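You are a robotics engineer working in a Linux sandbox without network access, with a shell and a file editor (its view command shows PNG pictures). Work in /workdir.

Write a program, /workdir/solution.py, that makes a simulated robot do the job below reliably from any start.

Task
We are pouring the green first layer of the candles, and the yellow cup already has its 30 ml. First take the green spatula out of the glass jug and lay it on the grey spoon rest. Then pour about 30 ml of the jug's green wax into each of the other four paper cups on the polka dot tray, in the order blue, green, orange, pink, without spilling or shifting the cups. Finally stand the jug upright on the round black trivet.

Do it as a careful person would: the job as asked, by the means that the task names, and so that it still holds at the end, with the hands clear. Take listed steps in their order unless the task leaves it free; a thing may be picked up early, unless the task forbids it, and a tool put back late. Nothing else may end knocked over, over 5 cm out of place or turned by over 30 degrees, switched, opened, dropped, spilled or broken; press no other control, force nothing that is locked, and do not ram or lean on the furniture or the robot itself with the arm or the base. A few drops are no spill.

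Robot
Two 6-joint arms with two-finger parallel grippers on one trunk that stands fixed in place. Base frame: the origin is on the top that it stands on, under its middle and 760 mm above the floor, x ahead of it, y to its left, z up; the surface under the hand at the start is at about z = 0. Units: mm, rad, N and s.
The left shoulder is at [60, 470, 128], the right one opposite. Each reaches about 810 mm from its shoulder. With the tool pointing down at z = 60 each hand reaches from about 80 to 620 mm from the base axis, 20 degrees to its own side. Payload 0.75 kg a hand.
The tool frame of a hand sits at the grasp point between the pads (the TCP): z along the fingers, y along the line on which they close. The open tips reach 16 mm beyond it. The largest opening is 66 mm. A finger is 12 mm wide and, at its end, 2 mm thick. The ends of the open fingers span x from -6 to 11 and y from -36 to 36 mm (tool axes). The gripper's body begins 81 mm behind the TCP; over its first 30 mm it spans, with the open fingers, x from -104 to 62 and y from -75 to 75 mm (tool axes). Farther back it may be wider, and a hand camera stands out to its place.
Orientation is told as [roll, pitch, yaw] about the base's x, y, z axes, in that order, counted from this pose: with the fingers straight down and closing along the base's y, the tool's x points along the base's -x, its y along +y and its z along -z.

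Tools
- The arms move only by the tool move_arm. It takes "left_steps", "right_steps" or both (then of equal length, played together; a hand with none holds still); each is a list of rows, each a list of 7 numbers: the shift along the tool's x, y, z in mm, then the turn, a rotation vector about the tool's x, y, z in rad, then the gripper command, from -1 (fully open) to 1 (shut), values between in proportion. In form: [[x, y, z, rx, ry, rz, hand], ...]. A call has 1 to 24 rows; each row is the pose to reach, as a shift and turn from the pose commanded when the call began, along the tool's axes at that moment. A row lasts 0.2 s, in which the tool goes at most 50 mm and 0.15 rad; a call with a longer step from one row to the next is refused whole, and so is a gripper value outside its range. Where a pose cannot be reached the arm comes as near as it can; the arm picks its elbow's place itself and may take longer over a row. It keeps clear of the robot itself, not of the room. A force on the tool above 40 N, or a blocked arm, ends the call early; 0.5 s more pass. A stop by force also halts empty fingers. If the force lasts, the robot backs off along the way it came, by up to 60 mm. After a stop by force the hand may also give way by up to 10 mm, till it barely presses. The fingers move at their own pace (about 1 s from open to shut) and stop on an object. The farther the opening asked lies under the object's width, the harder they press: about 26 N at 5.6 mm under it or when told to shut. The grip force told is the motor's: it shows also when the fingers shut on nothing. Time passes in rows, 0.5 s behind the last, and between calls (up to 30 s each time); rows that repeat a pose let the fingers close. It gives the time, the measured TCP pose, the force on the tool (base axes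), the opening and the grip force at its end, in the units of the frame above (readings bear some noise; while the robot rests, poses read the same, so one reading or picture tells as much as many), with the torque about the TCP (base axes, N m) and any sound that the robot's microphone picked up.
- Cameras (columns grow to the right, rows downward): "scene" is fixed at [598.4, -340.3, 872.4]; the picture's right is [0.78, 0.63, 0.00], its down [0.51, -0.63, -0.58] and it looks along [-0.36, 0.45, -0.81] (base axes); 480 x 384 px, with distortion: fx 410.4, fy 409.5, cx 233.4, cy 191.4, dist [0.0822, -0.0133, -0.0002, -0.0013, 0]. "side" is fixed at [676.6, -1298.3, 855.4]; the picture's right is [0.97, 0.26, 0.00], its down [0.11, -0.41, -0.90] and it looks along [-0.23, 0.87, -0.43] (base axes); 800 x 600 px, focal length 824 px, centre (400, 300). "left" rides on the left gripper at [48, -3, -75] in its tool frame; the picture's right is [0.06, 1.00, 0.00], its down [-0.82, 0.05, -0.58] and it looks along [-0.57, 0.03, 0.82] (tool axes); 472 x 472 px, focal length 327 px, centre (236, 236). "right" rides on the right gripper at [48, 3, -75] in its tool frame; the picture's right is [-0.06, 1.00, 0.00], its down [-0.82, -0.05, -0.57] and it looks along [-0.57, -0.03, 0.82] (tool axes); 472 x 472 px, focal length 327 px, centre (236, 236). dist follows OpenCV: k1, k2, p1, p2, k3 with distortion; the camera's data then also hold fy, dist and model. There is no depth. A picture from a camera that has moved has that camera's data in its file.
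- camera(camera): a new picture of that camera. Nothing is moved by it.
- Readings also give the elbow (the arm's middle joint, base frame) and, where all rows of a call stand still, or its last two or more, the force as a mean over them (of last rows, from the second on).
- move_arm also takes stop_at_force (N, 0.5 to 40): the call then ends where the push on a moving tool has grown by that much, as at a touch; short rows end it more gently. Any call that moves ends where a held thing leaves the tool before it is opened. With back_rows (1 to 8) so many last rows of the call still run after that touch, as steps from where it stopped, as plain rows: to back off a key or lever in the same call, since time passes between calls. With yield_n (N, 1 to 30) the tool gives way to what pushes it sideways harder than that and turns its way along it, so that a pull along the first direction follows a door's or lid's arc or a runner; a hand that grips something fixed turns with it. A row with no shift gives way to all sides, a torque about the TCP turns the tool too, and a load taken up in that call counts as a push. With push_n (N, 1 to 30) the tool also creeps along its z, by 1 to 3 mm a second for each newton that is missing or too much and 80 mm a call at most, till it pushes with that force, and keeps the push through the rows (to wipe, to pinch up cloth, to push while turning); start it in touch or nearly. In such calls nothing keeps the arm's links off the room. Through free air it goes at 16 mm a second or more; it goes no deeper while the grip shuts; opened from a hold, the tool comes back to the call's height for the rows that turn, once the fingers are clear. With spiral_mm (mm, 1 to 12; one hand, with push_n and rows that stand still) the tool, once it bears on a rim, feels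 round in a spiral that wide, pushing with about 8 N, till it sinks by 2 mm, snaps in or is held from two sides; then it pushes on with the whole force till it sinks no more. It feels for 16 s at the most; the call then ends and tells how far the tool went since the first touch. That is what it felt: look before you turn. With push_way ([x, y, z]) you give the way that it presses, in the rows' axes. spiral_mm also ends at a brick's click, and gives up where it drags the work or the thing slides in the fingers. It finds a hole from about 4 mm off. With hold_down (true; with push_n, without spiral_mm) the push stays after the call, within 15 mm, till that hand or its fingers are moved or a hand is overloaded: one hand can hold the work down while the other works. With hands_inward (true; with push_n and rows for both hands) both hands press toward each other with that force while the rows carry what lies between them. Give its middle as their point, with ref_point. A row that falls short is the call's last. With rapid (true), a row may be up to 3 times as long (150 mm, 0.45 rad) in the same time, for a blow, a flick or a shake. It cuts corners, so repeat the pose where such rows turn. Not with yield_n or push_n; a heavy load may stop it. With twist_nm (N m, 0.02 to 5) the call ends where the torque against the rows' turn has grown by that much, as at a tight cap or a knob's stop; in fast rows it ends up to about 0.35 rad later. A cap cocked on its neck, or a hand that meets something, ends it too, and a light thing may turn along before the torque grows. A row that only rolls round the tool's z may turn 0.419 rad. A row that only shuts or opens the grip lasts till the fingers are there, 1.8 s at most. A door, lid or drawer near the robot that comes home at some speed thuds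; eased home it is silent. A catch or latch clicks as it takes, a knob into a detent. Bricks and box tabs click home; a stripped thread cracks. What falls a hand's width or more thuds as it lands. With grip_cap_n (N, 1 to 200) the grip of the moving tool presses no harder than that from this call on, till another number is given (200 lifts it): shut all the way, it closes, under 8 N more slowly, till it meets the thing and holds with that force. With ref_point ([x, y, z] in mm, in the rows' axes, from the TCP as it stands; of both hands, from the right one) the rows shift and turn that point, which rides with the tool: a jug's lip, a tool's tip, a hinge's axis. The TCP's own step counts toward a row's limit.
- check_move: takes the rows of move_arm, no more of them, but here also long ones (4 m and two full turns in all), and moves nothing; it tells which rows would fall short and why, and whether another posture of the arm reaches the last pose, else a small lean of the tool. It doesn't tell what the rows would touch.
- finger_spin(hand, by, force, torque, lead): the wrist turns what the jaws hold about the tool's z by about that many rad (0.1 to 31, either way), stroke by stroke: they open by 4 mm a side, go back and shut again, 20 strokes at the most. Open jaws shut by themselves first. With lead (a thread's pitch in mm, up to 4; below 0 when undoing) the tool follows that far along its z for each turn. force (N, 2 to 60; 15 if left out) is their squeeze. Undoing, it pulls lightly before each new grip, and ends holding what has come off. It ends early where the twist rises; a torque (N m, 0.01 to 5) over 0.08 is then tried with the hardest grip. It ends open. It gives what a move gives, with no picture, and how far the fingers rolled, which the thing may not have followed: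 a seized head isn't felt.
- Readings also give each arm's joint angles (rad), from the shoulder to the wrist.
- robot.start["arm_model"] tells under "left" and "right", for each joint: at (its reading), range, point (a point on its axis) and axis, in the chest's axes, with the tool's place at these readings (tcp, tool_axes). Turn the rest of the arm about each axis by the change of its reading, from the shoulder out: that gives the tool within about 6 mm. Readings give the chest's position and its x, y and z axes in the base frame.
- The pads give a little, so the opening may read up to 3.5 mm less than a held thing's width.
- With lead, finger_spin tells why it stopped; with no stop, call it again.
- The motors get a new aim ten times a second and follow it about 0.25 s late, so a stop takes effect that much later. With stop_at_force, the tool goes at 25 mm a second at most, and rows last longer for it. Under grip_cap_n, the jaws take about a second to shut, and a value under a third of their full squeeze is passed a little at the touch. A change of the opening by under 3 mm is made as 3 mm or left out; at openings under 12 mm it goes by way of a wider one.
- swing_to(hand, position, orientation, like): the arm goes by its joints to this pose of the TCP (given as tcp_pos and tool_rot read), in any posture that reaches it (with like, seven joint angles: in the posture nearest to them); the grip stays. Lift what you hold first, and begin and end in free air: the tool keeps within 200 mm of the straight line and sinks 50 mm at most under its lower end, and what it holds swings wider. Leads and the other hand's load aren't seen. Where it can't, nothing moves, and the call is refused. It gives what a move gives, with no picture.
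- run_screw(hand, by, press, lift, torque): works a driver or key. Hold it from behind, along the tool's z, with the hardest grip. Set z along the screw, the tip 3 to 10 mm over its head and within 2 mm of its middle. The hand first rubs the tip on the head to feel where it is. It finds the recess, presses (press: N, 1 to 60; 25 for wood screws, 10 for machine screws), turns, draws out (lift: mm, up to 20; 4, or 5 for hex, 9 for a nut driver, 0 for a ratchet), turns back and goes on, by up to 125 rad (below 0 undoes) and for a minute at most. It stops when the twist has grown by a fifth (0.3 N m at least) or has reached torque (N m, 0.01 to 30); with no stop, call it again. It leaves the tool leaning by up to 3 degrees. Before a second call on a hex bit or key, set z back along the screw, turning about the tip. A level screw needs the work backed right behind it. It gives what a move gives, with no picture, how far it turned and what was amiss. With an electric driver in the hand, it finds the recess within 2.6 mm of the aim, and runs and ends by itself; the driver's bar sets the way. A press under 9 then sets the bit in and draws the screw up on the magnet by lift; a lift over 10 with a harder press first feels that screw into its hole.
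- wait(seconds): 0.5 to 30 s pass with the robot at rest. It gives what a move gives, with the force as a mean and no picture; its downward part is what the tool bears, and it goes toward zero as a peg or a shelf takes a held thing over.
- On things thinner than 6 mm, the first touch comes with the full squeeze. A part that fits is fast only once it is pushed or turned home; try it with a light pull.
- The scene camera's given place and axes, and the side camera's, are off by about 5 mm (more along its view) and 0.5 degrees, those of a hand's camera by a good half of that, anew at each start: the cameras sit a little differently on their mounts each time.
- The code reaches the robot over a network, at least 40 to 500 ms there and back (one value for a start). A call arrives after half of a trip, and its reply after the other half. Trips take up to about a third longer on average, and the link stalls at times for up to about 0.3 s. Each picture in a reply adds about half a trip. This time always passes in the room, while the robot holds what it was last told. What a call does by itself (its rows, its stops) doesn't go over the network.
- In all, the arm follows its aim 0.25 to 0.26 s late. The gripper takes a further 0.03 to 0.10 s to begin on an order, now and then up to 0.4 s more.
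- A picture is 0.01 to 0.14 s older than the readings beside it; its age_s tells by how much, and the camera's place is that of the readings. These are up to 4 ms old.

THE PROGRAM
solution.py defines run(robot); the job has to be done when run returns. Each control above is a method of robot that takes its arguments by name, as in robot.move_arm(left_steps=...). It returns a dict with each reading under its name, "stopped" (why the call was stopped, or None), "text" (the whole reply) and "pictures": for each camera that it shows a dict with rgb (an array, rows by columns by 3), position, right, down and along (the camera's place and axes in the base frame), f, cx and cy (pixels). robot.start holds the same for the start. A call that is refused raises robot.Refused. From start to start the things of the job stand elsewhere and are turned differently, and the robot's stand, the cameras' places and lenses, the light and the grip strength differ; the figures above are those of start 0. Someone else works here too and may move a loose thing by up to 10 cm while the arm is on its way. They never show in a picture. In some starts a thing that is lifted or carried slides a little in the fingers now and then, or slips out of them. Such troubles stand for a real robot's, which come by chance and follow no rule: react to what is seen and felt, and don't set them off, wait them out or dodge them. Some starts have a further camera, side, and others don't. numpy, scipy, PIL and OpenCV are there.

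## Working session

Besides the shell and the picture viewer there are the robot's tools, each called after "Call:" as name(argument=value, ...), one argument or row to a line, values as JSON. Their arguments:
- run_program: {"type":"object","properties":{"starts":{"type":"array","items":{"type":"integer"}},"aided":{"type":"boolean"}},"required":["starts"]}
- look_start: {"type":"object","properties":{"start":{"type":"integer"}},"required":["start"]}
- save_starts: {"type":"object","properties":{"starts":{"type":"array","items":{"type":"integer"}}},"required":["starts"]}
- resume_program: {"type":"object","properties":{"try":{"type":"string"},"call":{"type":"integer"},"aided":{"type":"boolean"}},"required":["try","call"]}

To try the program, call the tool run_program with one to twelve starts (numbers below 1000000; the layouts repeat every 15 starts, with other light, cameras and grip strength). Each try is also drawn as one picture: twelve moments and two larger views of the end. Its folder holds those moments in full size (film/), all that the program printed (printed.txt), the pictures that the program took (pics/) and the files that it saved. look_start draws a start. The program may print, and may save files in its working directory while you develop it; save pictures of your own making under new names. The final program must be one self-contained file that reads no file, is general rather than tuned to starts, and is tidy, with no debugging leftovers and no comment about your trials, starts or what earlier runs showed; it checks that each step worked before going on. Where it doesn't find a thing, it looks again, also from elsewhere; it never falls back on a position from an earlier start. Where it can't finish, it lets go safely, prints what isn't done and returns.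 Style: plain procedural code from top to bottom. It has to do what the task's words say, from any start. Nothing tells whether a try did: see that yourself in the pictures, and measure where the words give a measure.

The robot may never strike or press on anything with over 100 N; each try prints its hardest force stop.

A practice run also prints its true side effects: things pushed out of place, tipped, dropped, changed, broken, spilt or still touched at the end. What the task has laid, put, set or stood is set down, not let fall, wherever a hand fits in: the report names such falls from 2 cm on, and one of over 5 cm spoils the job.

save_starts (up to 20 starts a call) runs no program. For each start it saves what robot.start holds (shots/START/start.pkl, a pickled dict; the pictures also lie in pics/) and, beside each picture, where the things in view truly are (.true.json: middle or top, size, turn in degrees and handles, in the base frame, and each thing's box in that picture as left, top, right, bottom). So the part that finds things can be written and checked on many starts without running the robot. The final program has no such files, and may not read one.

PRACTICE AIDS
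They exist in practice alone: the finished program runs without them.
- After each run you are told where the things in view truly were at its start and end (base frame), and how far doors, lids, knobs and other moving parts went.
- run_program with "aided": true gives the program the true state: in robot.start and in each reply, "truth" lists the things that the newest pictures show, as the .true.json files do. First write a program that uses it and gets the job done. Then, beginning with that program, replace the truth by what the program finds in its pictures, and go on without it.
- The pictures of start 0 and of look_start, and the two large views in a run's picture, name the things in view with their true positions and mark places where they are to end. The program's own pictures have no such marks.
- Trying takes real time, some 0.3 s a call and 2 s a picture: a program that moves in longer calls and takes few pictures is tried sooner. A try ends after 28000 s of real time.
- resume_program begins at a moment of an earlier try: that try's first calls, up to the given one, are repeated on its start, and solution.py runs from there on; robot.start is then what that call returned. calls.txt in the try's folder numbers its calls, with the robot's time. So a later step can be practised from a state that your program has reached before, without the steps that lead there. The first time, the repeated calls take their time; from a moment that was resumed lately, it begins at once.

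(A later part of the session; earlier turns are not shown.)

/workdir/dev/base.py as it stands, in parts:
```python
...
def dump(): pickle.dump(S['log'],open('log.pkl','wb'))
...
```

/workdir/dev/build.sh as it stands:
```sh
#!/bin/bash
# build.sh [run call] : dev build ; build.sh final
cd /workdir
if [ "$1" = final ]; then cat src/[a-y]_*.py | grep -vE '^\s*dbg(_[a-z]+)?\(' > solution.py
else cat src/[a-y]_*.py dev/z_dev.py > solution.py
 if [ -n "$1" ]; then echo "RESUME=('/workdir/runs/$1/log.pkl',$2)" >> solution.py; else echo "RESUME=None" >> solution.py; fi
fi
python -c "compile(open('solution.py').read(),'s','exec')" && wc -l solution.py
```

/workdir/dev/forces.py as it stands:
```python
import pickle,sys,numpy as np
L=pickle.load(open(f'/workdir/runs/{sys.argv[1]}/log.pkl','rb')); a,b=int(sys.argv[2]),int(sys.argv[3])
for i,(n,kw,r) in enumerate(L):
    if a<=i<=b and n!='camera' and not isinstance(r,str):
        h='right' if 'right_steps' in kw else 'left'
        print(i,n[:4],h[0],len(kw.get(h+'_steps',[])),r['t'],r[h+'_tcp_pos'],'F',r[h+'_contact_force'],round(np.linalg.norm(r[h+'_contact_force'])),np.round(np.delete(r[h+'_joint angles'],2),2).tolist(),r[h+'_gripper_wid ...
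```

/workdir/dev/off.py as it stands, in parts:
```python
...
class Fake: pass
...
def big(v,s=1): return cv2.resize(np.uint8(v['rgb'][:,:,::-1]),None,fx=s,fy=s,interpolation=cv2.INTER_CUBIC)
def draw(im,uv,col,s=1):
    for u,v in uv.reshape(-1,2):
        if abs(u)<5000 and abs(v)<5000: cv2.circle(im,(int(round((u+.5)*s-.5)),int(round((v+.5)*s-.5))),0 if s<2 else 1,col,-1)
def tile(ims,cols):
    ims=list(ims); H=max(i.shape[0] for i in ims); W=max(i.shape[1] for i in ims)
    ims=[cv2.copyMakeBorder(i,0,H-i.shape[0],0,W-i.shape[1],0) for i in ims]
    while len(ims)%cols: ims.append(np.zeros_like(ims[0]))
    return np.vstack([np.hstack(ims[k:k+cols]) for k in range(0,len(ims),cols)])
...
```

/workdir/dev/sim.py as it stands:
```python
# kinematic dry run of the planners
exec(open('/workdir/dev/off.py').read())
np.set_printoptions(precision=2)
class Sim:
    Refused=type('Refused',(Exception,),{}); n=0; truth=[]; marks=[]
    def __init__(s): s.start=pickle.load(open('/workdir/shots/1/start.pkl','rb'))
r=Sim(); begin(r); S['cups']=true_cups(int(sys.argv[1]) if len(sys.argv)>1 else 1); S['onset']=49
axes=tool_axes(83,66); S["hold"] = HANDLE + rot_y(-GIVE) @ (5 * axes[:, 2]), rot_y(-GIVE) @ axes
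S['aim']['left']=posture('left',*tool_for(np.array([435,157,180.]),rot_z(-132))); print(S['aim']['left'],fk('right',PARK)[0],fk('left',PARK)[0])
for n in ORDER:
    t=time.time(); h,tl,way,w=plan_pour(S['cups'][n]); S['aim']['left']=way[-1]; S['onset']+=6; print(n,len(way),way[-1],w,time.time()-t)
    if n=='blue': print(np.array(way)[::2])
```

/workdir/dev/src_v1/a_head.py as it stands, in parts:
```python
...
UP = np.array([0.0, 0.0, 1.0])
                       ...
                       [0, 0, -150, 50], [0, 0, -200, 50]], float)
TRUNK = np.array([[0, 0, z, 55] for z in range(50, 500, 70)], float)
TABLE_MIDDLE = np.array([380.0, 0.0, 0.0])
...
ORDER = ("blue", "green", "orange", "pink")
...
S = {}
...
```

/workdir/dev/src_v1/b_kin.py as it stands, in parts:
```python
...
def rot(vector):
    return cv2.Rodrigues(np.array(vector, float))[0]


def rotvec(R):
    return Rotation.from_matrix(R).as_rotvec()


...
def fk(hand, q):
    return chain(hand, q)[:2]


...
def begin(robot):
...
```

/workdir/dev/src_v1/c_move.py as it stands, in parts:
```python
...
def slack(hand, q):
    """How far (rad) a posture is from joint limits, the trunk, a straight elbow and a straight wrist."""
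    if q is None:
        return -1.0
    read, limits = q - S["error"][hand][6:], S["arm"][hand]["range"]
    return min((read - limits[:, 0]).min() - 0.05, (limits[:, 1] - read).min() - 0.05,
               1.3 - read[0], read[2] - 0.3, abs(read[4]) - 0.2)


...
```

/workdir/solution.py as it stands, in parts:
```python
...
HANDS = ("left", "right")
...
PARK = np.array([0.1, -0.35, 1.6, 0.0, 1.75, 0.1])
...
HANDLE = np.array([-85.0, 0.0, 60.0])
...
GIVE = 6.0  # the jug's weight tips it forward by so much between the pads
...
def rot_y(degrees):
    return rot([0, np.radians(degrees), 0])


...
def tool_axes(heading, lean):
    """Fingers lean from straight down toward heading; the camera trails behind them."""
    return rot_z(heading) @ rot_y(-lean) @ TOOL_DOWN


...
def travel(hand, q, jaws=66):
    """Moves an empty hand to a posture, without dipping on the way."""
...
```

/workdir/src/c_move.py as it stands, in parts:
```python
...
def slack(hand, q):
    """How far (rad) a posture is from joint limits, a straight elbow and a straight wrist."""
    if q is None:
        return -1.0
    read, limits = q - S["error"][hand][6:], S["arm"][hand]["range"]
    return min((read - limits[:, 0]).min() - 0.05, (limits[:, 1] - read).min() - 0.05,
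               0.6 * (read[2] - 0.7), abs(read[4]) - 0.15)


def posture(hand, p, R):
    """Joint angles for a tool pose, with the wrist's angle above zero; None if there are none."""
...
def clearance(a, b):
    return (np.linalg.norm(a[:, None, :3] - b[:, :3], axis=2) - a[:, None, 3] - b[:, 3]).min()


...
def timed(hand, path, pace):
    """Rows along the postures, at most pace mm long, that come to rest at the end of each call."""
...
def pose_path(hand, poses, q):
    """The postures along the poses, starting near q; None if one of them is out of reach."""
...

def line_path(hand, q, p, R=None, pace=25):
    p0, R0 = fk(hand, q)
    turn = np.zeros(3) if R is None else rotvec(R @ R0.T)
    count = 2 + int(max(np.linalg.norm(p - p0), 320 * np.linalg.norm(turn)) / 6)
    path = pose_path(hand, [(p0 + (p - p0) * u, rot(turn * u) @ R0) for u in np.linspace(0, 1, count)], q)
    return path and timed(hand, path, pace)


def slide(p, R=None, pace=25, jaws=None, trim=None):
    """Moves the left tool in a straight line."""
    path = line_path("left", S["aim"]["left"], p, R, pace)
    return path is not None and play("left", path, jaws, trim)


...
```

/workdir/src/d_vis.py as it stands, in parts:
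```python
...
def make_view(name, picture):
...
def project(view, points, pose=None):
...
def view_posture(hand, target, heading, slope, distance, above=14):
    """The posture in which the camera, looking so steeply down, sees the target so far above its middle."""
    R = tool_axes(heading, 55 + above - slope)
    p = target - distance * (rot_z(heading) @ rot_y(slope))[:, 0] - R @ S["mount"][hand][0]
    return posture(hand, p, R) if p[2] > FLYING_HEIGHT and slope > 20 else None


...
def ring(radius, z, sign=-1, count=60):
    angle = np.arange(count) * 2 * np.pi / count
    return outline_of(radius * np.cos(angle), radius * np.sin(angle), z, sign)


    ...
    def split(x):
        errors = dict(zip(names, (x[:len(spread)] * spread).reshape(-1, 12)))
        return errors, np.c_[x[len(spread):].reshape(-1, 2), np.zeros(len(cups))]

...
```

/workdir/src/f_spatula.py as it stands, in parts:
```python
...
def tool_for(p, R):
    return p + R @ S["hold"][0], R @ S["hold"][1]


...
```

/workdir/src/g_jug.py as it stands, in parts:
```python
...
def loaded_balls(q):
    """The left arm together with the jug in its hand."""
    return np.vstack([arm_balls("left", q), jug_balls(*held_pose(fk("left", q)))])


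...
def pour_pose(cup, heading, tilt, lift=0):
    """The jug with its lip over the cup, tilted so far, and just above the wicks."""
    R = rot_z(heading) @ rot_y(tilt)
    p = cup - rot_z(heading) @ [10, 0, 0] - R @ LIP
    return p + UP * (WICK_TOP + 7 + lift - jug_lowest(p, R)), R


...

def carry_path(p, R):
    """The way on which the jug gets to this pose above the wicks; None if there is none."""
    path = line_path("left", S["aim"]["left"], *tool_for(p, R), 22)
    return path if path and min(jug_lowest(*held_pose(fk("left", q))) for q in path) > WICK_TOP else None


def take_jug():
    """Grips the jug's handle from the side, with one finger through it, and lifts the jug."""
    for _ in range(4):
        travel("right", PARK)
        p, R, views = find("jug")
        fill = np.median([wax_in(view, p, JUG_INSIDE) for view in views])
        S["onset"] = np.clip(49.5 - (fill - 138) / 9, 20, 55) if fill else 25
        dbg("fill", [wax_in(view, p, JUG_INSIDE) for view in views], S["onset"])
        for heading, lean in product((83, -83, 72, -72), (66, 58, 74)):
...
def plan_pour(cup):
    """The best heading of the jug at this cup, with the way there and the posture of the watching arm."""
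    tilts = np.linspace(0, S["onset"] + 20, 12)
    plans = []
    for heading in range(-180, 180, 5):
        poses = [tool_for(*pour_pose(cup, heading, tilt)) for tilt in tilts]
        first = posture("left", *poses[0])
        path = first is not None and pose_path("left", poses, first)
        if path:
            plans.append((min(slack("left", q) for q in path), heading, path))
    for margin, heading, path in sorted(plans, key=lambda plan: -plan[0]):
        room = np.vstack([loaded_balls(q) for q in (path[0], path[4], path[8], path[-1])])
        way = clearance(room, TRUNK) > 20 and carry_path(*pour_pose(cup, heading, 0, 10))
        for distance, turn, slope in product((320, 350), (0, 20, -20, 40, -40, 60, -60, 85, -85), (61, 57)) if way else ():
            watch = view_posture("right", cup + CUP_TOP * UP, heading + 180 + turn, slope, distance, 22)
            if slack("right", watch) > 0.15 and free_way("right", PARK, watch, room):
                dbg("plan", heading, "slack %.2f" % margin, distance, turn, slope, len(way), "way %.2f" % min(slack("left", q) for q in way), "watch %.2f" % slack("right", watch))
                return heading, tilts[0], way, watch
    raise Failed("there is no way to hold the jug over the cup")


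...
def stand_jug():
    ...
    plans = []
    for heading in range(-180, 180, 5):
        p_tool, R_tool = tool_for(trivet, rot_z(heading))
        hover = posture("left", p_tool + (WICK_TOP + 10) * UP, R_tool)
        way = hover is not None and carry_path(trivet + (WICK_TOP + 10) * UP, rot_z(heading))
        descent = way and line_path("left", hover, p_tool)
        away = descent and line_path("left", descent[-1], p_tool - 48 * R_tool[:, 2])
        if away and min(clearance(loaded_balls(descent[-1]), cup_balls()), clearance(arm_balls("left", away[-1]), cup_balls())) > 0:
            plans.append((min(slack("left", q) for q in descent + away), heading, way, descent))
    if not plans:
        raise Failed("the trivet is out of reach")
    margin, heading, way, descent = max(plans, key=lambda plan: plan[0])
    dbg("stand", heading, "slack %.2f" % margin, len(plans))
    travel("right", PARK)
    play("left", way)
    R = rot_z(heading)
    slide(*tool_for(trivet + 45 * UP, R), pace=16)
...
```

```bash
cd /workdir; python - <<'E'
f='src/c_move.py'; s=open(f).read()
a=s.index('def line_path'); b=s.index('def slide')
s=s[:a]+'''def line_path(hand, q, p, R=None, pace=25, arch=0):
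    """The rows from the posture q to a pose, straight or in an arch so high; None if out of reach."""
    p0, R0 = fk(hand, q)
    turn = np.zeros(3) if R is None else rotvec(R @ R0.T)
    shares = np.linspace(0, 1, 2 + int(max(np.linalg.norm(p - p0), 320 * np.linalg.norm(turn), 3 * arch) / 6))
    path = pose_path(hand, [(p0 + (p - p0) * u + arch * np.sin(np.pi * u) * UP, rot(turn * u) @ R0) for u in shares], q)
    return path and timed(hand, path, pace)


def least_slack(path):
    return min(slack("left", q) for q in path) if path else -1.0


'''+s[b:]
open(f,'w').write(s)
f='src/g_jug.py'; s=open(f).read()
a=s.index('def carry_path'); b=s.index('def take_jug')
s=s[:a]+'''def carry_path(p, R):
    """The way to a pose of the jug, arched where that keeps the wrist bent; None if there is none."""
    paths = [line_path("left", S["aim"]["left"], *tool_for(p, R), 22, arch) for arch in (0, 50, 100, 140)]
    return max(paths, key=lambda path: min(least_slack(path), 0.17))


'''+s[b:]
s=s.replace('plans.append((min(slack("left", q) for q in path), heading, path))','plans.append((least_slack(path), heading, path))')
s=s.replace('min(slack("left", q) for q in descent + away)','least_slack(descent + away)').replace('min(slack("left", q) for q in way)','least_slack(way)')
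open(f,'w').write(s)
E
python dev/sim.py 7; python dev/sim.py 1 | grep -E "plan|^[a-z]"
```

```text
[ 0.33  0.    1.95  1.41  0.53 -1.52] [ 324.91 -443.66  326.93] [324.89 443.22 326.99]
[0] plan -105 slack 0.36 320 0 57 48 way 0.18 watch 0.45
blue 48 [ 1.11  0.01  1.97 -1.44  0.62  1.83] [ 0.81 -0.06  1.46  0.16  1.44 -0.49] 0.44841647148132324
[[ 0.33 -0.    1.95  1.41  0.52 -1.52]
 [ 0.35 -0.02  1.94  1.37  0.5  -1.46]
 [ 0.38 -0.05  1.93  1.29  0.47 -1.35]
 [ 0.42 -0.08  1.91  1.16  0.42 -1.19]
 [ 0.46 -0.11  1.89  1.    0.39 -1.  ]
 [ 0.5  -0.13  1.87  0.82  0.36 -0.79]
 [ 0.55 -0.14  1.85  0.63  0.34 -0.58]
 [ 0.59 -0.15  1.83  0.44  0.33 -0.37]
 [ 0.62 -0.16  1.82  0.27  0.33 -0.18]
 [ 0.66 -0.17  1.81  0.12  0.33 -0.02]
 [ 0.68 -0.17  1.81  0.01  0.33  0.1 ]
 [ 0.69 -0.17  1.81 -0.05  0.33  0.16]
 [ 0.7  -0.17  1.81 -0.06  0.34  0.18]
 [ 0.71 -0.17  1.81 -0.12  0.34  0.24]
 [ 0.74 -0.17  1.81 -0.23  0.34  0.36]
 [ 0.77 -0.17  1.82 -0.38  0.35  0.52]
 [ 0.81 -0.16  1.83 -0.55  0.37  0.71]
 [ 0.86 -0.15  1.85 -0.73  0.39  0.92]
 [ 0.91 -0.14  1.87 -0.92  0.42  1.13]
 [ 0.96 -0.11  1.9  -1.09  0.46  1.34]
 [ 1.01 -0.08  1.93 -1.24  0.51  1.53]
 [ 1.06 -0.04  1.95 -1.34  0.56  1.68]
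 [ 1.09 -0.01  1.97 -1.4   0.6   1.77]
 [ 1.1   0.    1.97 -1.43  0.62  1.82]]
[0] plan -160 slack 0.12 320 20 61 48 way 0.18 watch 0.55
green 48 [ 0.91  0.3   1.58  1.26  0.46 -1.32] [ 1.43 -0.25  1.61 -0.18  1.57  0.71] 0.651078462600708
[0] plan -100 slack 0.55 320 20 57 48 way 0.22 watch 0.16
orange 48 [ 1.18 -0.38  2.36 -1.4   0.77  1.87] [ 0.94  0.31  0.97  0.25  1.62 -0.76] 0.8461194038391113
[0] plan -105 slack 0.36 320 0 57 48 way 0.18 watch 0.45
blue 48 [ 1.11  0.01  1.97 -1.44  0.62  1.83] [ 0.81 -0.06  1.46  0.16  1.44 -0.49] 0.5785233974456787
[0] plan 175 slack 0.13 320 20 61 48 way 0.14 watch 0.33
green 48 [ 0.76  0.69  0.93  1.14  1.09 -1.29] [ 1.45  0.08  1.24 -0.26  1.71  1.13] 0.7011792659759521
[0] plan -100 slack 0.56 350 0 57 48 way 0.14 watch 0.22
orange 48 [ 1.16 -0.41  2.39 -1.4   0.75  1.85] [ 1.05  0.17  1.07  0.11  1.57 -0.32] 0.8320980072021484Traceback (most recent call last):
  File "/workdir/dev/sim.py", line 11, in <module>
    t=time.time(); h,tl,way,w=plan_pour(S['cups'][n]); S['aim']['left']=way[-1]; S['onset']+=6; print(n,len(way),way[-1],w,time.time()-t)
                              ~~~~~~~~~^^^^^^^^^^^^^^
  File "/workdir/src/g_jug.py", line 105, in plan_pour
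    raise Failed("there is no way to hold the jug over the cup")
Failed: there is no way to hold the jug over the cup
Traceback (most recent call last):
  File "/workdir/dev/sim.py", line 11, in <module>
    t=time.time(); h,tl,way,w=plan_pour(S['cups'][n]); S['aim']['left']=way[-1]; S['onset']+=6; print(n,len(way),way[-1],w,time.time()-t)
                              ~~~~~~~~~^^^^^^^^^^^^^^
  File "/workdir/src/g_jug.py", line 105, in plan_pour
    raise Failed("there is no way to hold the jug over the cup")
Failed: there is no way to hold the jug over the cup
```

```bash
cd /workdir; cat > dev/v4.py <<'E'
src=open('/workdir/dev/sim.py').read().split("for n in ORDER")[0]; exec(src)
for name,on in (('green',55),('pink',68)):
  cup=S['cups'][name]
  for heading in range(-190,-60,5):
    tilts=np.linspace(0,on+20,12)
    poses = [tool_for(*pour_pose(cup, heading, tilt)) for tilt in tilts]
    first = posture("left", *poses[0])
    path = first is not None and pose_path("left", poses, first)
    if not path: print(name,heading,first); continue
    room = np.vstack([loaded_balls(q) for q in (path[0], path[4], path[8], path[-1])])
    print(name,heading,'%.2f'%least_slack(path),path[0],path[-1],'%.0f'%clearance(room,TRUNK),least_slack(carry_path(*pour_pose(cup,heading,0,10))))
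cup=S['cups']['pink']
for d in (320,350,380):
  for sl in (61,57,53,49):
    print(d,sl,[ '%.2f'%slack('right',view_posture('right',cup+82*UP,h,sl,d,ab)) for h in (55,75) for ab in (14,22,27)])
E
python dev/v4.py 7
```

```text
[ 0.33  0.    1.95  1.41  0.53 -1.52] [ 324.91 -443.66  326.93] [324.89 443.22 326.99]
green -190 None
green -185 0.03 [ 0.86  0.71  0.92  1.12  0.99 -1.25] [ 1.14  0.28  1.46  1.04  0.18 -2.35] 114 0.11123058511391466
green -180 [ 0.86  0.61  1.1   1.16  0.88 -1.3 ]
green -175 [ 0.87  0.52  1.25  1.19  0.77 -1.33]
green -170 [ 0.87  0.45  1.38  1.23  0.67 -1.35]
green -165 [ 0.89  0.37  1.49  1.28  0.56 -1.37]
green -160 0.12 [ 0.91  0.31  1.59  1.32  0.46 -1.39] [ 1.31  0.2   1.57 -1.4   0.44  0.23] 77 0.30073398766444115
green -155 0.10 [ 0.93  0.24  1.69  1.38  0.35 -1.4 ] [ 1.35  0.2   1.57 -1.41  0.56  0.27] 62 0.20317733191380208
green -150 [ 0.96  0.19  1.77  1.44  0.23 -1.43]
green -145 None
green -140 None
green -135 None
green -130 0.12 [ 1.16  0.03  1.98 -1.63  0.27  1.87] [ 1.51  0.3   1.42 -1.36  1.15  0.35] -13 0.0964266951713269
green -125 0.26 [ 1.23  0.01  2.   -1.57  0.41  1.87] [ 1.54  0.34  1.36 -1.35  1.26  0.36] -26 0.20540612925969595
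green -120 0.36 [ 1.29  0.    2.01 -1.51  0.55  1.88] [ 1.56  0.38  1.3  -1.33  1.37  0.36] -37 0.18445481500233282
green -115 0.31 [ 1.36  0.    2.01 -1.46  0.69  1.9 ] [ 1.58  0.43  1.22 -1.32  1.48  0.36] -44 0.1745375892148294
green -110 0.26 [ 1.43  0.02  2.   -1.41  0.83  1.92] [ 1.59  0.49  1.13 -1.32  1.59  0.35] -47 0.252247542898687
green -105 0.20 [ 1.49  0.04  1.97 -1.36  0.96  1.95] [ 1.6   0.55  1.03 -1.32  1.7   0.33] -45 0.23263411031383804
green -100 0.13 [ 1.55  0.07  1.93 -1.32  1.09  1.97] [ 1.61  0.62  0.91 -1.32  1.8   0.31] -49 0.21439496754550022
green -95 0.04 [ 1.6   0.11  1.88 -1.27  1.22  2.  ] [ 1.62  0.7   0.77 -1.34  1.91  0.27] -59 0.1971126917714123
green -90 [ 1.64  0.16  1.81 -1.23  1.34  2.02]
green -85 [ 1.68  0.21  1.74 -1.18  1.45  2.04]
green -80 [ 1.71  0.27  1.65 -1.14  1.56  2.06]
green -75 [ 1.73  0.33  1.56 -1.11  1.67  2.08]
green -70 [ 1.75  0.4   1.45 -1.07  1.78  2.09]
green -65 [ 1.76  0.47  1.33 -1.05  1.88  2.09]
pink -190 None
pink -185 None
pink -180 None
pink -175 None
pink -170 [ 0.45  0.71  0.92  1.15  1.13 -1.33]
pink -165 [ 0.44  0.61  1.1   1.18  1.02 -1.37]
pink -160 [ 0.44  0.52  1.25  1.21  0.92 -1.41]
pink -155 [ 0.44  0.44  1.38  1.25  0.82 -1.43]
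pink -150 [ 0.45  0.37  1.5   1.29  0.73 -1.46]
pink -145 [ 0.46  0.3   1.61  1.34  0.63 -1.48]
pink -140 [ 0.47  0.23  1.71  1.39  0.53 -1.5 ]
pink -135 [ 0.5   0.17  1.8   1.46  0.42 -1.52]
pink -130 [ 0.53  0.11  1.88  1.54  0.31 -1.56]
pink -125 [ 0.56  0.05  1.95  1.66  0.2  -1.64]
pink -120 None
pink -115 None
pink -110 [ 0.73 -0.07  2.1  -1.8   0.2   2.  ]
pink -105 0.19 [ 0.8  -0.1   2.13 -1.66  0.34  1.93] [ 1.22  0.32  1.43 -1.44  1.34  0.22] 116 0.13580636248474795
pink -100 0.33 [ 0.87 -0.11  2.14 -1.58  0.48  1.91] [ 1.23  0.37  1.35 -1.42  1.44  0.21] 111 0.24363411970719953
pink -95 0.34 [ 0.95 -0.11  2.15 -1.51  0.63  1.92] [ 1.24  0.42  1.27 -1.41  1.54  0.19] 109 0.18199081190411656
pink -90 0.28 [ 1.02 -0.1   2.14 -1.45  0.77  1.94] [ 1.25  0.48  1.17 -1.4   1.64  0.17] 106 0.2596329270726848
pink -85 0.22 [ 1.1  -0.08  2.12 -1.4   0.92  1.97] [ 1.25  0.54  1.07 -1.39  1.74  0.15] 104 0.2380190499384531
pink -80 0.15 [ 1.16 -0.06  2.08 -1.34  1.05  1.99] [ 1.26  0.61  0.95 -1.4   1.83  0.11] 103 0.2175161611768415
pink -75 0.07 [ 1.22 -0.02  2.04 -1.29  1.18  2.02] [ 1.26  0.69  0.81 -1.42  1.93  0.06] 106 0.19861733240689314
pink -70 [ 1.27  0.03  1.98 -1.24  1.3   2.05]
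pink -65 [ 1.31  0.08  1.91 -1.19  1.42  2.08]
320 61 ['-1.00', '0.02', '0.08', '-1.00', '-1.00', '0.02']
320 57 ['0.12', '0.20', '0.24', '0.07', '0.14', '0.18']
320 53 ['0.27', '0.32', '0.36', '0.21', '0.27', '0.31']
320 49 ['0.38', '0.43', '0.47', '0.33', '0.38', '0.41']
350 61 ['-1.00', '-1.00', '0.04', '-1.00', '-1.00', '-1.00']
350 57 ['0.10', '0.17', '0.22', '0.04', '0.11', '0.15']
350 53 ['0.26', '0.31', '0.35', '0.20', '0.26', '0.29']
350 49 ['0.38', '0.43', '0.46', '0.32', '0.37', '0.40']
380 61 ['-1.00', '-1.00', '-1.00', '-1.00', '-1.00', '-1.00']
380 57 ['0.07', '0.14', '0.18', '-1.00', '0.07', '0.11']
380 53 ['0.24', '0.29', '0.33', '0.18', '0.23', '0.27']
380 49 ['0.37', '0.42', '0.45', '0.31', '0.36', '0.39']
```

```bash
cd /workdir; cat > dev/v5.py <<'E'
exec(open('/workdir/dev/off.py').read())
r=Fake(); r.start=pickle.load(open('/workdir/shots/0/start.pkl','rb')); begin(r)
ims=[]
for n in ('scene','side'):
    v=make_view(n,r.start['pictures'][n]); s=2 if n=='scene' else 1
    im=big(v,s)
    for z in range(0,600,60): draw(im,project(v,ring(30,z,count=16)[:,0]),(0,255,255),2 if s==2 else 1)
    ims.append(im)
cv2.imwrite('/workdir/view/a.png',tile(ims,2))
E
python dev/v5.py
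```

```text
(no output)
```

View /workdir/view/a.png

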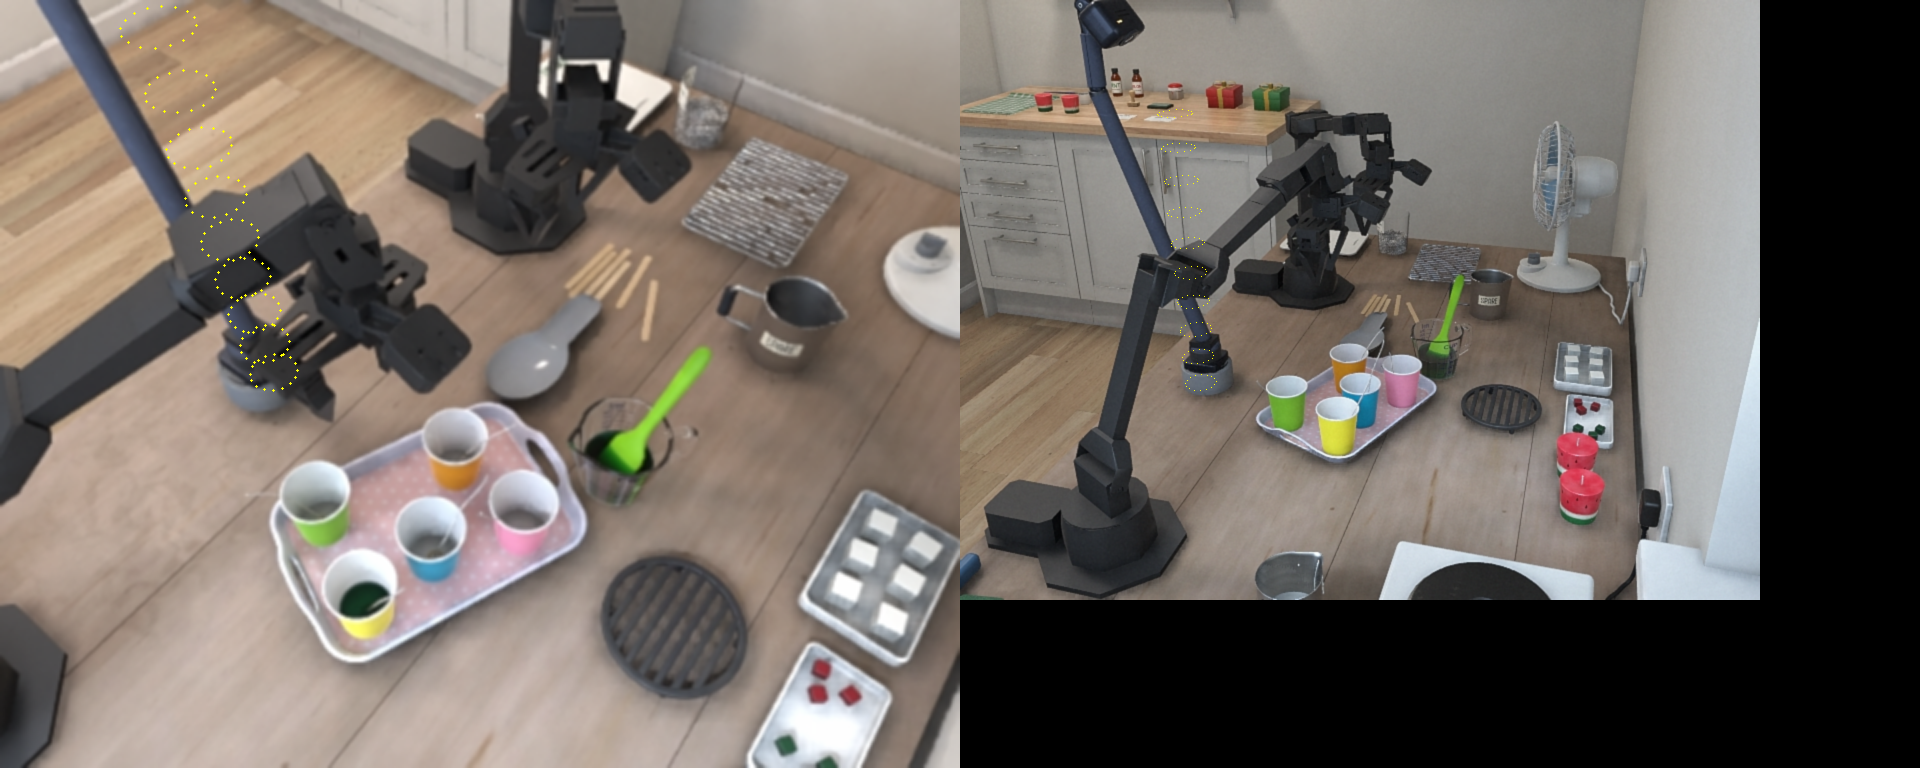

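```bash
cd /workdir; python - <<'E'
f='src/a_head.py'; s=open(f).read()
s=s.replace("TRUNK = np.array([[0, 0, z, 55] for z in range(50, 500, 70)], float)","TRUNK = np.array([[10 - 0.2 * z, 0, z, 45] for z in range(50, 600, 50)], float)")
open(f,'w').write(s)
f='src/g_jug.py'; s=open(f).read()
s=s.replace('tilts = np.linspace(0, S["onset"] + 20, 12)','tilts = np.linspace(max(S["onset"] - 22, 0), S["onset"] + 14, 9)')
s=s.replace('(path[0], path[4], path[8], path[-1])','path[::4]')
s=s.replace('pour_pose(cup, heading, 0, 10)','pour_pose(cup, heading, tilts[0], 10)')
s=s.replace('slack("right", watch) > 0.15','slack("right", watch) > 0.12').replace('(0, 20, -20, 40, -40, 60, -60, 85, -85), (61, 57))','(0, -20, 20, -40, 40, -60, 60, 85), (60, 56))')
open(f,'w').write(s)
E
python dev/sim.py 7 | grep -E "plan|^[a-z]"; python dev/sim.py 1 | grep -E "plan|^[a-z]"
```

```text
[0] plan -115 slack 0.46 320 0 60 48 way 0.27 watch 0.41
blue 48 [ 1.06  0.03  1.74 -1.12  0.68  0.94] [ 0.91 -0.03  1.39  0.06  1.49 -0.22] 0.6507091522216797
[0] plan -130 slack 0.46 320 0 56 9 way 0.53 watch 0.65
green 9 [ 1.29  0.03  1.71 -1.11  0.69  0.81] [ 1.42 -0.4   1.79 -0.19  1.44  0.54] 0.3978290557861328
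[0] plan -110 slack 0.68 320 0 56 13 way 0.55 watch 0.33
orange 13 [ 1.18 -0.3   2.05 -1.19  0.95  0.87] [ 1.13  0.11  1.25  0.03  1.41 -0.09] 0.5275466442108154
[0] plan -110 slack 0.52 350 0 56 9 way 0.63 watch 0.18
pink 9 [ 0.94 -0.04  1.77 -1.17  0.78  0.65] [ 0.86  0.23  1.    0.13  1.57 -0.34] 0.44759130477905273
[0] plan -115 slack 0.46 320 0 60 48 way 0.27 watch 0.41
blue 48 [ 1.06  0.03  1.74 -1.12  0.68  0.94] [ 0.91 -0.03  1.39  0.06  1.49 -0.22] 0.48281335830688477
[0] plan -125 slack 0.53 320 0 56 6 way 0.53 watch 0.58
green 6 [ 1.2  -0.06  1.83 -1.13  0.69  0.83] [ 1.26 -0.26  1.67 -0.11  1.38  0.3 ] 0.48701906204223633
[0] plan -110 slack 0.70 320 0 56 11 way 0.55 watch 0.30
orange 11 [ 1.16 -0.33  2.08 -1.19  0.94  0.85] [ 1.14  0.15  1.2   0.03  1.43 -0.08] 0.6279380321502686
[0] plan -110 slack 0.52 350 0 56 9 way 0.63 watch 0.18
pink 9 [ 0.94 -0.04  1.77 -1.17  0.78  0.65] [ 0.86  0.23  1.    0.13  1.57 -0.34] 0.5400571823120117
```

```bash
cd /workdir; dev/build.sh
```

```text
1124 solution.py
```

Call:
run_program(
  starts=[7],
  aided=true,
)

```text
start 7: the program ran to its end; ended at 43 s after 25 calls; force stops 0; side effects: none; picture: runs/010_start7/film.png
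truly, at the start (base frame, mm): silicone spatula middle [447.0, 195.0, 94.0], turned 73.0 degrees; spoon rest middle [260.0, 270.0, 15.0], turned -90.0 degrees; glass measuring jug middle [448.0, 171.0, 49.0], turned -132.0 degrees; wicked paper cup middle [333.0, -59.0, 44.0], turned 35.0 degrees; wicked paper cup middle [209.0, -100.0, 44.0], turned -94.0 degrees; wicked paper cup middle [284.0, 50.0, 44.0], turned 82.0 degrees; wicked paper cup middle [391.0, 28.0, 44.0], turned 20.0 degrees; trivet top [580.0, 40.0, 18.0], turned -90.0 degrees; candle wick middle [348.0, -32.0, 80.0]; candle wick middle [385.0, -8.0, 77.0]; candle wick middle [311.0, 62.0, 76.0]; candle wick middle [347.0, -146.0, 82.0]; candle wick middle [183.0, -85.0, 68.0]; wicked paper cup middle [317.0, -149.0, 44.0], turned -65.0 degrees; polka dot tray middle [303.0, -29.0, 20.0], turned -112.0 degrees; craft stick middle [262.0, 419.0, 1.0], turned -88.0 degrees
truly, at the end (base frame, mm): silicone spatula middle [447.0, 195.0, 94.0], turned 73.0 degrees; spoon rest middle [260.0, 270.0, 15.0], turned -90.0 degrees; glass measuring jug middle [448.0, 171.0, 49.0], turned -132.0 degrees; wicked paper cup middle [333.0, -59.0, 44.0], turned 35.0 degrees; wicked paper cup middle [209.0, -100.0, 44.0], turned -94.0 degrees; wicked paper cup middle [284.0, 50.0, 44.0], turned 82.0 degrees; wicked paper cup middle [391.0, 28.0, 44.0], turned 20.0 degrees; trivet top [580.0, 40.0, 18.0], turned -90.0 degrees; candle wick middle [311.0, 62.0, 76.0]; candle wick middle [183.0, -85.0, 68.0]; candle wick middle [348.0, -32.0, 80.0]; candle wick middle [385.0, -8.0, 77.0]; polka dot tray middle [303.0, -29.0, 20.0], turned -112.0 degrees; steel wax pitcher middle [363.0, -576.0, 48.0], turned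 60.0 degrees; candle wick middle [347.0, -146.0, 82.0]; wicked paper cup middle [317.0, -149.0, 44.0], turned -65.0 degrees
truly, parts that move: left hot plate heat dial turns from 210 (shut) to 0 (open) degrees: 210 at the start, 210 to 210 on the way, 210 at the end
vey
    views += look(hand, centre + 70 * UP, side * turn + extra, slope, distance + 2 * extra)
             ~~~~^^^^^^^^^^^^^^^^^^^^^^^^^^^^^^^^^^^^^^^^^^^^^^^^^^^^^^^^^^^^^^^^^^^^^^^^^^
  File "solution.py", line 397, in look
    travel(hand, q)
    ~~~~~~^^^^^^^^^
  File "solution.py", line 308, in travel
    raise Failed(f"the {hand} arm is held up")
<run_path>.Failed: the left arm is held up
```

```bash
cd /workdir; head -8 runs/010_start7/dbg.txt | cut -c1-600; python dev/forces.py 010_start7 10 25
```

```text
[7] !! move_arm None (right hand out of reach, approached as far as the arm can: row 3 (row 3: the arm would meet the robot's body; short by 10.0 mm and 0.07 rad))
[23] !! move_arm None (left hand out of reach, approached as far as the arm can: row 6 (row 6: the arm would meet the robot's body; short by 4.0 mm and 0.017 rad))
[24] !! move_arm None (left hand out of reach, approached as far as the arm can: row 1 (row 1: the arm would meet the robot's body; short by 5.0 mm and 0.017 rad))
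[25] !! move_arm None (left hand out of reach, approached as far as the arm can: row 1 (row 1: the arm would meet the robot's body; short by 5.0 mm and 0.017 rad))
Traceback (most recent call last):
  File "solution.py", line 1119, in run
    try: _run(L)
         ~~~~^^^
10 move r 8 19.4 [273.7, -114.0, 294.9] F [-11.2, -16.1, -13.3] 24 [1.03, 0.2, 1.09, 0.01, 1.8, -0.01] 65.9
12 move r 8 21.9 [312.0, -147.8, 249.0] F [12.3, 15.7, 8.2] 22 [0.83, 0.06, 1.45, 0.16, 1.47, -0.74] 65.9
14 move r 5 23.9 [331.9, -144.2, 294.7] F [-13.7, -13.4, -13.9] 24 [0.82, 0.19, 1.1, 0.12, 1.75, -0.98] 65.9
16 move r 22 29.2 [328.6, -451.2, 324.6] F [12.0, 1.2, 9.1] 15 [0.03, -0.34, 1.6, 0.05, 1.75, 0.04] 65.9
17 move l 23 34.5 [357.7, 91.0, 255.4] F [-14.6, 14.1, -8.8] 22 [0.77, 0.32, 1.08, 0.33, 1.58, -1.1] 65.9
19 move l 5 36.6 [318.7, 53.6, 248.9] F [-11.9, 19.2, -12.0] 26 [0.96, 0.35, 1.03, 0.14, 1.58, -0.68] 65.9
21 move l 8 39.1 [263.0, 57.1, 250.2] F [10.1, -19.2, 9.3] 24 [1.12, 0.19, 1.27, -0.0, 1.45, -0.01] 65.9
23 move l 6 41.2 [198.5, 65.1, 255.8] F [4.1, -16.9, 7.0] 19 [1.34, 0.02, 1.5, -0.22, 1.32, 0.56] 65.9
24 move l 2 42.1 [198.5, 65.2, 255.8] F [4.4, -16.2, 7.8] 19 [1.34, 0.02, 1.5, -0.22, 1.32, 0.56] 65.9
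25 move l 2 43.0 [198.4, 65.3, 255.7] F [3.9, -15.4, 6.9] 17 [1.34, 0.02, 1.5, -0.22, 1.32, 0.56] 65.9
```

```bash
cd /workdir; cat > dev/probe1.py <<'E'

def rows_for(hand,path):
    p0,R0=S['told'][hand]; out=[]
    for q in path:
        p,R=fk(hand,q); out.append(np.r_[(p-p0)@R0,rotvec(R0.T@R),-1].tolist())
    return out
def run(robot):
    import pickle
    begin(robot); res=[]
    for hand in HANDS[::-1]: travel(hand,PARK)
    for q2,q3,q4,q5,q6 in [(0.02,1.5,0,1.3,0),(0.02,1.5,0,0.6,0),(0.3,1.1,0,1.7,0),(-0.4,1.8,0,1.5,0),(-0.8,2.2,0,1.5,0),(0.3,1.45,-1.3,1.0,0.4),(0.03,1.7,-1.1,0.7,0.8),(0.3,1.45,-1.3,1.4,0.4),(0.6,1.0,0,0.5,0),(0.5,1.6,0,0.3,0)]:
        q0=np.array([0.9,q2,q3,q4,q5,q6])
        path=list(np.linspace(PARK,q0,5)[1:])+[np.r_[a,q0[1:]] for a in np.arange(1.1,1.7,0.03)][:20]
        r=robot.check_move(left_steps=rows_for('left',path)); res.append((path,r['text']))
    axes=tool_axes(83,66); S["hold"] = HANDLE + rot_y(-GIVE) @ (5 * axes[:, 2]), rot_y(-GIVE) @ axes
    for cup,t0,t1 in (((208,-102,0),30,75),((246,-29,0),30,75),((333,-59,0),25,70),((272,34,0),35,80)):
        for h in (-115,-125,-135,-145):
            poses=[tool_for(*pour_pose(np.array(cup,float),h,t)) for t in np.linspace(t0,t1,10)]
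            f=posture('left',*poses[0]); pp=f is not None and pose_path('left',poses,f)
            if not pp: continue
            q0=np.r_[0.8,pp[0][1:]]
            path=list(np.linspace(PARK,q0,6)[1:])+list(np.linspace(q0,pp[0],5)[1:-1])+pp
            r=robot.check_move(left_steps=rows_for('left',path)); res.append((path,f'{cup} {h} '+r['text']))
    pickle.dump(res,open('probe.pkl','wb'))
E
cat src/[a-y]_*.py dev/probe1.py > solution.py
```

```text
(no output)
```

Call:
run_program(
  starts=[7],
  aided=true,
)

```text
start 7: the program ran to its end; ended at 11 s after 28 calls; force stops 0; side effects: none; picture: runs/011_start7/film.png
truly, at the start (base frame, mm): silicone spatula middle [447.0, 195.0, 94.0], turned 73.0 degrees; spoon rest middle [260.0, 270.0, 15.0], turned -90.0 degrees; glass measuring jug middle [448.0, 171.0, 49.0], turned -132.0 degrees; wicked paper cup middle [333.0, -59.0, 44.0], turned 35.0 degrees; wicked paper cup middle [209.0, -100.0, 44.0], turned -94.0 degrees; wicked paper cup middle [284.0, 50.0, 44.0], turned 82.0 degrees; wicked paper cup middle [391.0, 28.0, 44.0], turned 20.0 degrees; trivet top [580.0, 40.0, 18.0], turned -90.0 degrees; candle wick middle [348.0, -32.0, 80.0]; candle wick middle [385.0, -8.0, 77.0]; candle wick middle [311.0, 62.0, 76.0]; candle wick middle [347.0, -146.0, 82.0]; candle wick middle [183.0, -85.0, 68.0]; wicked paper cup middle [317.0, -149.0, 44.0], turned -65.0 degrees; polka dot tray middle [303.0, -29.0, 20.0], turned -112.0 degrees; craft stick middle [262.0, 419.0, 1.0], turned -88.0 degrees
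truly, at the end (base frame, mm): silicone spatula middle [447.0, 195.0, 94.0], turned 73.0 degrees; spoon rest middle [260.0, 270.0, 15.0], turned -90.0 degrees; glass measuring jug middle [448.0, 171.0, 49.0], turned -132.0 degrees; wicked paper cup middle [333.0, -59.0, 44.0], turned 35.0 degrees; wicked paper cup middle [209.0, -100.0, 44.0], turned -94.0 degrees; wicked paper cup middle [284.0, 50.0, 44.0], turned 82.0 degrees; wicked paper cup middle [391.0, 28.0, 44.0], turned 20.0 degrees; trivet top [580.0, 40.0, 18.0], turned -90.0 degrees; steel wax pitcher middle [363.0, -576.0, 48.0], turned 60.0 degrees; craft stick middle [332.0, 415.0, 1.0], turned -66.0 degrees; steel wax pitcher middle [477.0, 456.0, 48.0], turned 10.0 degrees; craft stick middle [287.0, 447.0, 1.0], turned -81.0 degrees; left hot plate heat dial middle [473.0, -545.0, 43.0], turned to 210.0 degrees (shut 210.0, open 0.0); craft stick middle [262.0, 419.0, 1.0], turned -88.0 degrees; craft stick middle [247.0, 441.0, 1.0], turned -90.0 degrees; craft stick middle [233.0, 424.0, 1.0], turned -92.0 degrees
truly, parts that move: left hot plate heat dial turns from 210 (shut) to 0 (open) degrees: 210 at the start, 210 to 210 on the way, 210 at the end
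```

```bash
cd /workdir; python - <<'E'
import pickle,glob,numpy as np
for path,t in pickle.load(open(sorted(glob.glob('runs/*/probe.pkl'))[-1],'rb')):
    print(np.round(path[-1],2).tolist(), t[:420].replace('\n',' | '))
E
```

```text
[1.67, 0.02, 1.5, 0.0, 1.3, 0.0] left hand would fall short: row 14, 15, 16, 17, 18, 19, 20, 21, 22, 23, 24 (row 14: the arm would meet the robot's body; short by 14.0 mm and 0.035 rad; no clear posture reaches the last pose from here)
[1.67, 0.02, 1.5, 0.0, 0.6, 0.0] left hand would fall short: row 14, 15, 16, 17, 18, 19, 20, 21, 22, 23, 24 (row 14: the arm would meet the robot's body; short by 18.0 mm and 0.035 rad; no clear posture reaches the last pose from here)
[1.67, 0.3, 1.1, 0.0, 1.7, 0.0] left hand would fall short: row 14, 15, 16, 17, 18, 19, 20, 21, 22, 23, 24 (row 14: the arm would meet the robot's body; short by 15.0 mm and 0.035 rad; no clear posture reaches the last pose from here)
[1.67, -0.4, 1.8, 0.0, 1.5, 0.0] left hand would fall short: row 14, 15, 16, 17, 18, 19, 20, 21, 22, 23, 24 (row 14: the arm would meet the robot's body; short by 11.0 mm and 0.035 rad; no clear posture reaches the last pose from here; it does with the tool turned by [0.052, 0.506, -0.14] rad about the base axes)
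[1.67, -0.8, 2.2, 0.0, 1.5, 0.0] left hand would fall short: row 14, 15, 16, 17, 18, 19, 20, 21, 22, 23, 24 (row 14: the arm would meet the robot's body; short by 7.0 mm and 0.035 rad; no clear posture reaches the last pose from here; it does with the tool turned by [0.017, 0.244, -0.07] rad about the base axes)
[1.67, 0.3, 1.45, -1.3, 1.0, 0.4] left hand would fall short: row 14, 15, 16, 17, 18, 19, 20, 21, 22, 23, 24 (row 14: the arm would meet the robot's body; short by 17.0 mm and 0.035 rad; no clear posture reaches the last pose from here)
[1.67, 0.03, 1.7, -1.1, 0.7, 0.8] left hand would fall short: row 14, 15, 16, 17, 18, 19, 20, 21, 22, 23, 24 (row 14: the arm would meet the robot's body; short by 17.0 mm and 0.035 rad; no clear posture reaches the last pose from here)
[1.67, 0.3, 1.45, -1.3, 1.4, 0.4] left hand would fall short: row 14, 15, 16, 17, 18, 19, 20, 21, 22, 23, 24 (row 14: the arm would meet the robot's body; short by 16.0 mm and 0.035 rad; no clear posture reaches the last pose from here)
[1.67, 0.6, 1.0, 0.0, 0.5, 0.0] left hand would fall short: row 14, 15, 16, 17, 18, 19, 20, 21, 22, 23, 24 (row 14: the arm would meet the robot's body; short by 22.0 mm and 0.035 rad; no clear posture reaches the last pose from here)
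[1.67, 0.5, 1.6, 0.0, 0.3, 0.0] left hand would fall short: row 14, 15, 16, 17, 18, 19, 20, 21, 22, 23, 24 (row 14: the arm would meet the robot's body; short by 18.0 mm and 0.035 rad; no clear posture reaches the last pose from here)
[1.58, 0.44, 1.21, -1.32, 1.49, 0.35] (208, -102, 0) -115 left hand would fall short: row 9, 10, 11, 12, 13, 14, 15, 16, 17, 18 (row 9: the arm would meet the robot's body; short by 48.0 mm and 0.105 rad; no clear posture reaches the last pose from here)
[1.54, 0.35, 1.35, -1.35, 1.27, 0.35] (208, -102, 0) -125 left hand would fall short: row 10, 11, 12, 13, 14, 15, 16, 17, 18 (row 10: the arm would meet the robot's body; short by 4.0 mm and 0.052 rad; no clear posture reaches the last pose from here)
[1.49, 0.28, 1.46, -1.37, 1.04, 0.34] (208, -102, 0) -135 left hand would fall short: row 14, 15, 16, 17, 18 (row 14: the arm would meet the robot's body; short by 9.0 mm and 0.087 rad; no clear posture reaches the last pose from here; it does with the tool turned by [-0.175, -0.087, -0.489] rad about the base axes)
[1.42, 0.23, 1.53, -1.4, 0.81, 0.31] (208, -102, 0) -145 left hand would fall short: row 16, 17, 18 (row 16: the arm would meet the robot's body; short by 5.0 mm and 0.052 rad; no clear posture reaches the last pose from here; it does with the tool turned by [-0.087, -0.035, -0.244] rad about the base axes)
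[1.49, 0.19, 1.58, -1.35, 1.37, 0.45] (246, -29, 0) -115 left hand would fall short: row 12, 13, 14, 15, 16, 17, 18 (row 12: the arm would meet the robot's body; short by 6.0 mm and 0.052 rad; no clear posture reaches the last pose from here; it does with the tool turned by [-0.087, 0.244, -0.454] rad about the base axes)
[1.44, 0.12, 1.68, -1.39, 1.15, 0.44] (246, -29, 0) -125 left hand would fall short: row 16, 17, 18 (row 16: the arm would meet the robot's body; short by 13.0 mm and 0.122 rad; no clear posture reaches the last pose from here; it does with the tool turned by [0.087, 0.489, -0.157] rad about the base axes)
[1.37, 0.06, 1.76, -1.44, 0.91, 0.41] (246, -29, 0) -135 left hand would fall short: row 18 (row 18: the arm would meet the robot's body; short by 10.0 mm and 0.07 rad; no clear posture reaches the last pose from here; it does with the tool turned by [0.087, 0.227, -0.07] rad about the base axes)
[1.29, 0.03, 1.8, -1.48, 0.67, 0.39] (246, -29, 0) -145 every row is in reach
[1.28, 0.3, 1.41, -1.32, 1.16, 0.4] (333, -59, 0) -115 every row is in reach
[1.22, 0.24, 1.49, -1.33, 0.93, 0.36] (333, -59, 0) -125 every row is in reach
[1.15, 0.21, 1.53, -1.33, 0.69, 0.3] (333, -59, 0) -135 every row is in reach
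[1.07, 0.21, 1.54, -1.28, 0.45, 0.19] (333, -59, 0) -145 every row is in reach
[1.42, 0.05, 1.79, -1.41, 1.32, 0.44] (272, 34, 0) -115 left hand would fall short: row 16, 17, 18 (row 16: the arm would meet the robot's body; short by 13.0 mm and 0.105 rad; no clear posture reaches the last pose from here; it does with the tool turned by [0.0, 0.506, -0.122] rad about the base axes)
[1.37, -0.03, 1.88, -1.46, 1.1, 0.42] (272, 34, 0) -125 left hand would fall short: row 18 (row 18: the arm would meet the robot's body; short by 11.0 mm and 0.07 rad; no clear posture reaches the last pose from here; it does with the tool turned by [0.052, 0.244, -0.052] rad about the base axes)
[1.29, -0.08, 1.95, -1.53, 0.86, 0.41] (272, 34, 0) -135 every row is in reach
[1.2, -0.12, 1.99, -1.61, 0.6, 0.41] (272, 34, 0) -145 every row is in reach
```

```bash
cd /workdir; python - <<'E'
f='src/c_move.py'; s=open(f).read()
s=s.replace('''(limits[:, 1] - read).min() - 0.05,
               0.6''','''(limits[:, 1] - read).min() - 0.05,
               3 * (1.3 - read[0]), 0.6''').replace("from joint limits, a straight","from joint limits, the trunk, a straight")
open(f,'w').write(s)
E
for s in 7 1 3 5; do python dev/sim.py $s | grep -E "plan|^[a-z]"; done; dev/build.sh
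```

```text
[0] plan -125 slack 0.27 320 0 60 23 way 0.18 watch 0.42
blue 23 [ 0.95  0.06  1.7  -0.94  0.44  0.66] [ 0.99 -0.04  1.4  -0.01  1.49  0.03] 0.6057937145233154
[0] plan 175 slack 0.12 320 85 60 48 way 0.16 watch 0.60
green 48 [ 0.93  0.55  0.96  0.86  0.79 -1.5 ] [ 1.05 -0.33  1.69  0.1   1.5  -0.34] 0.6491739749908447
[0] plan -130 slack 0.18 320 20 60 24 way 0.16 watch 0.20
orange 24 [ 0.9  -0.28  2.03 -0.91  0.4   0.38] [ 1.14  0.24  1.04  0.02  1.57 -0.08] 0.7615823745727539
[0] plan -115 slack 0.49 350 0 56 8 way 0.26 watch 0.20
pink 8 [ 0.89 -0.03  1.77 -1.13  0.66  0.57] [ 0.9   0.21  1.03  0.08  1.54 -0.22] 0.48286008834838867
[0] plan -125 slack 0.27 320 0 60 23 way 0.18 watch 0.42
blue 23 [ 0.95  0.06  1.7  -0.94  0.44  0.66] [ 0.99 -0.04  1.4  -0.01  1.49  0.03] 0.502173900604248
[0] plan 175 slack 0.21 320 60 60 48 way 0.19 watch 0.21
green 48 [ 0.82  0.51  1.02  0.95  0.86 -1.62] [ 1.23 -0.17  1.54 -0.08  1.48  0.27] 0.6394133567810059
[0] plan -130 slack 0.21 320 20 60 48 way 0.20 watch 0.17
orange 48 [ 0.87 -0.3   2.05 -0.87  0.38  0.33] [ 1.14  0.28  0.98  0.02  1.59 -0.07] 0.6972925662994385
[0] plan -115 slack 0.49 350 0 56 8 way 0.24 watch 0.20
pink 8 [ 0.89 -0.03  1.77 -1.13  0.66  0.57] [ 0.9   0.21  1.03  0.08  1.54 -0.22] 0.507159948348999
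[0] plan -125 slack 0.27 320 0 60 23 way 0.18 watch 0.42
blue 23 [ 0.95  0.06  1.7  -0.94  0.44  0.66] [ 0.99 -0.04  1.4  -0.01  1.49  0.03] 0.4044184684753418
[0] plan 175 slack 0.21 320 60 60 48 way 0.19 watch 0.21
green 48 [ 0.82  0.51  1.02  0.95  0.86 -1.62] [ 1.23 -0.17  1.54 -0.08  1.48  0.27] 0.7196750640869141
[0] plan -130 slack 0.20 320 20 60 48 way 0.19 watch 0.15
orange 48 [ 0.86 -0.31  2.06 -0.85  0.37  0.31] [ 1.15  0.29  0.96  0.02  1.6  -0.07] 0.7998192310333252
[0] plan -115 slack 0.49 350 0 56 8 way 0.23 watch 0.20
pink 8 [ 0.89 -0.03  1.77 -1.13  0.66  0.57] [ 0.9   0.21  1.03  0.08  1.54 -0.22] 0.5833048820495605
[0] plan -125 slack 0.27 320 0 60 23 way 0.18 watch 0.42
blue 23 [ 0.95  0.06  1.7  -0.94  0.44  0.66] [ 0.99 -0.04  1.4  -0.01  1.49  0.03] 0.5749356746673584
[0] plan 175 slack 0.21 320 60 60 48 way 0.19 watch 0.21
green 48 [ 0.82  0.51  1.02  0.95  0.86 -1.62] [ 1.23 -0.17  1.54 -0.08  1.48  0.27] 0.7331857681274414
[0] plan -130 slack 0.20 320 20 60 48 way 0.19 watch 0.18
orange 48 [ 0.87 -0.27  2.03 -0.87  0.38  0.33] [ 1.13  0.26  1.    0.03  1.58 -0.09] 0.7770771980285645
[0] plan -115 slack 0.49 350 0 56 8 way 0.24 watch 0.20
pink 8 [ 0.89 -0.03  1.77 -1.13  0.66  0.57] [ 0.9   0.21  1.03  0.08  1.54 -0.22] 0.5811874866485596
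1124 solution.py
```

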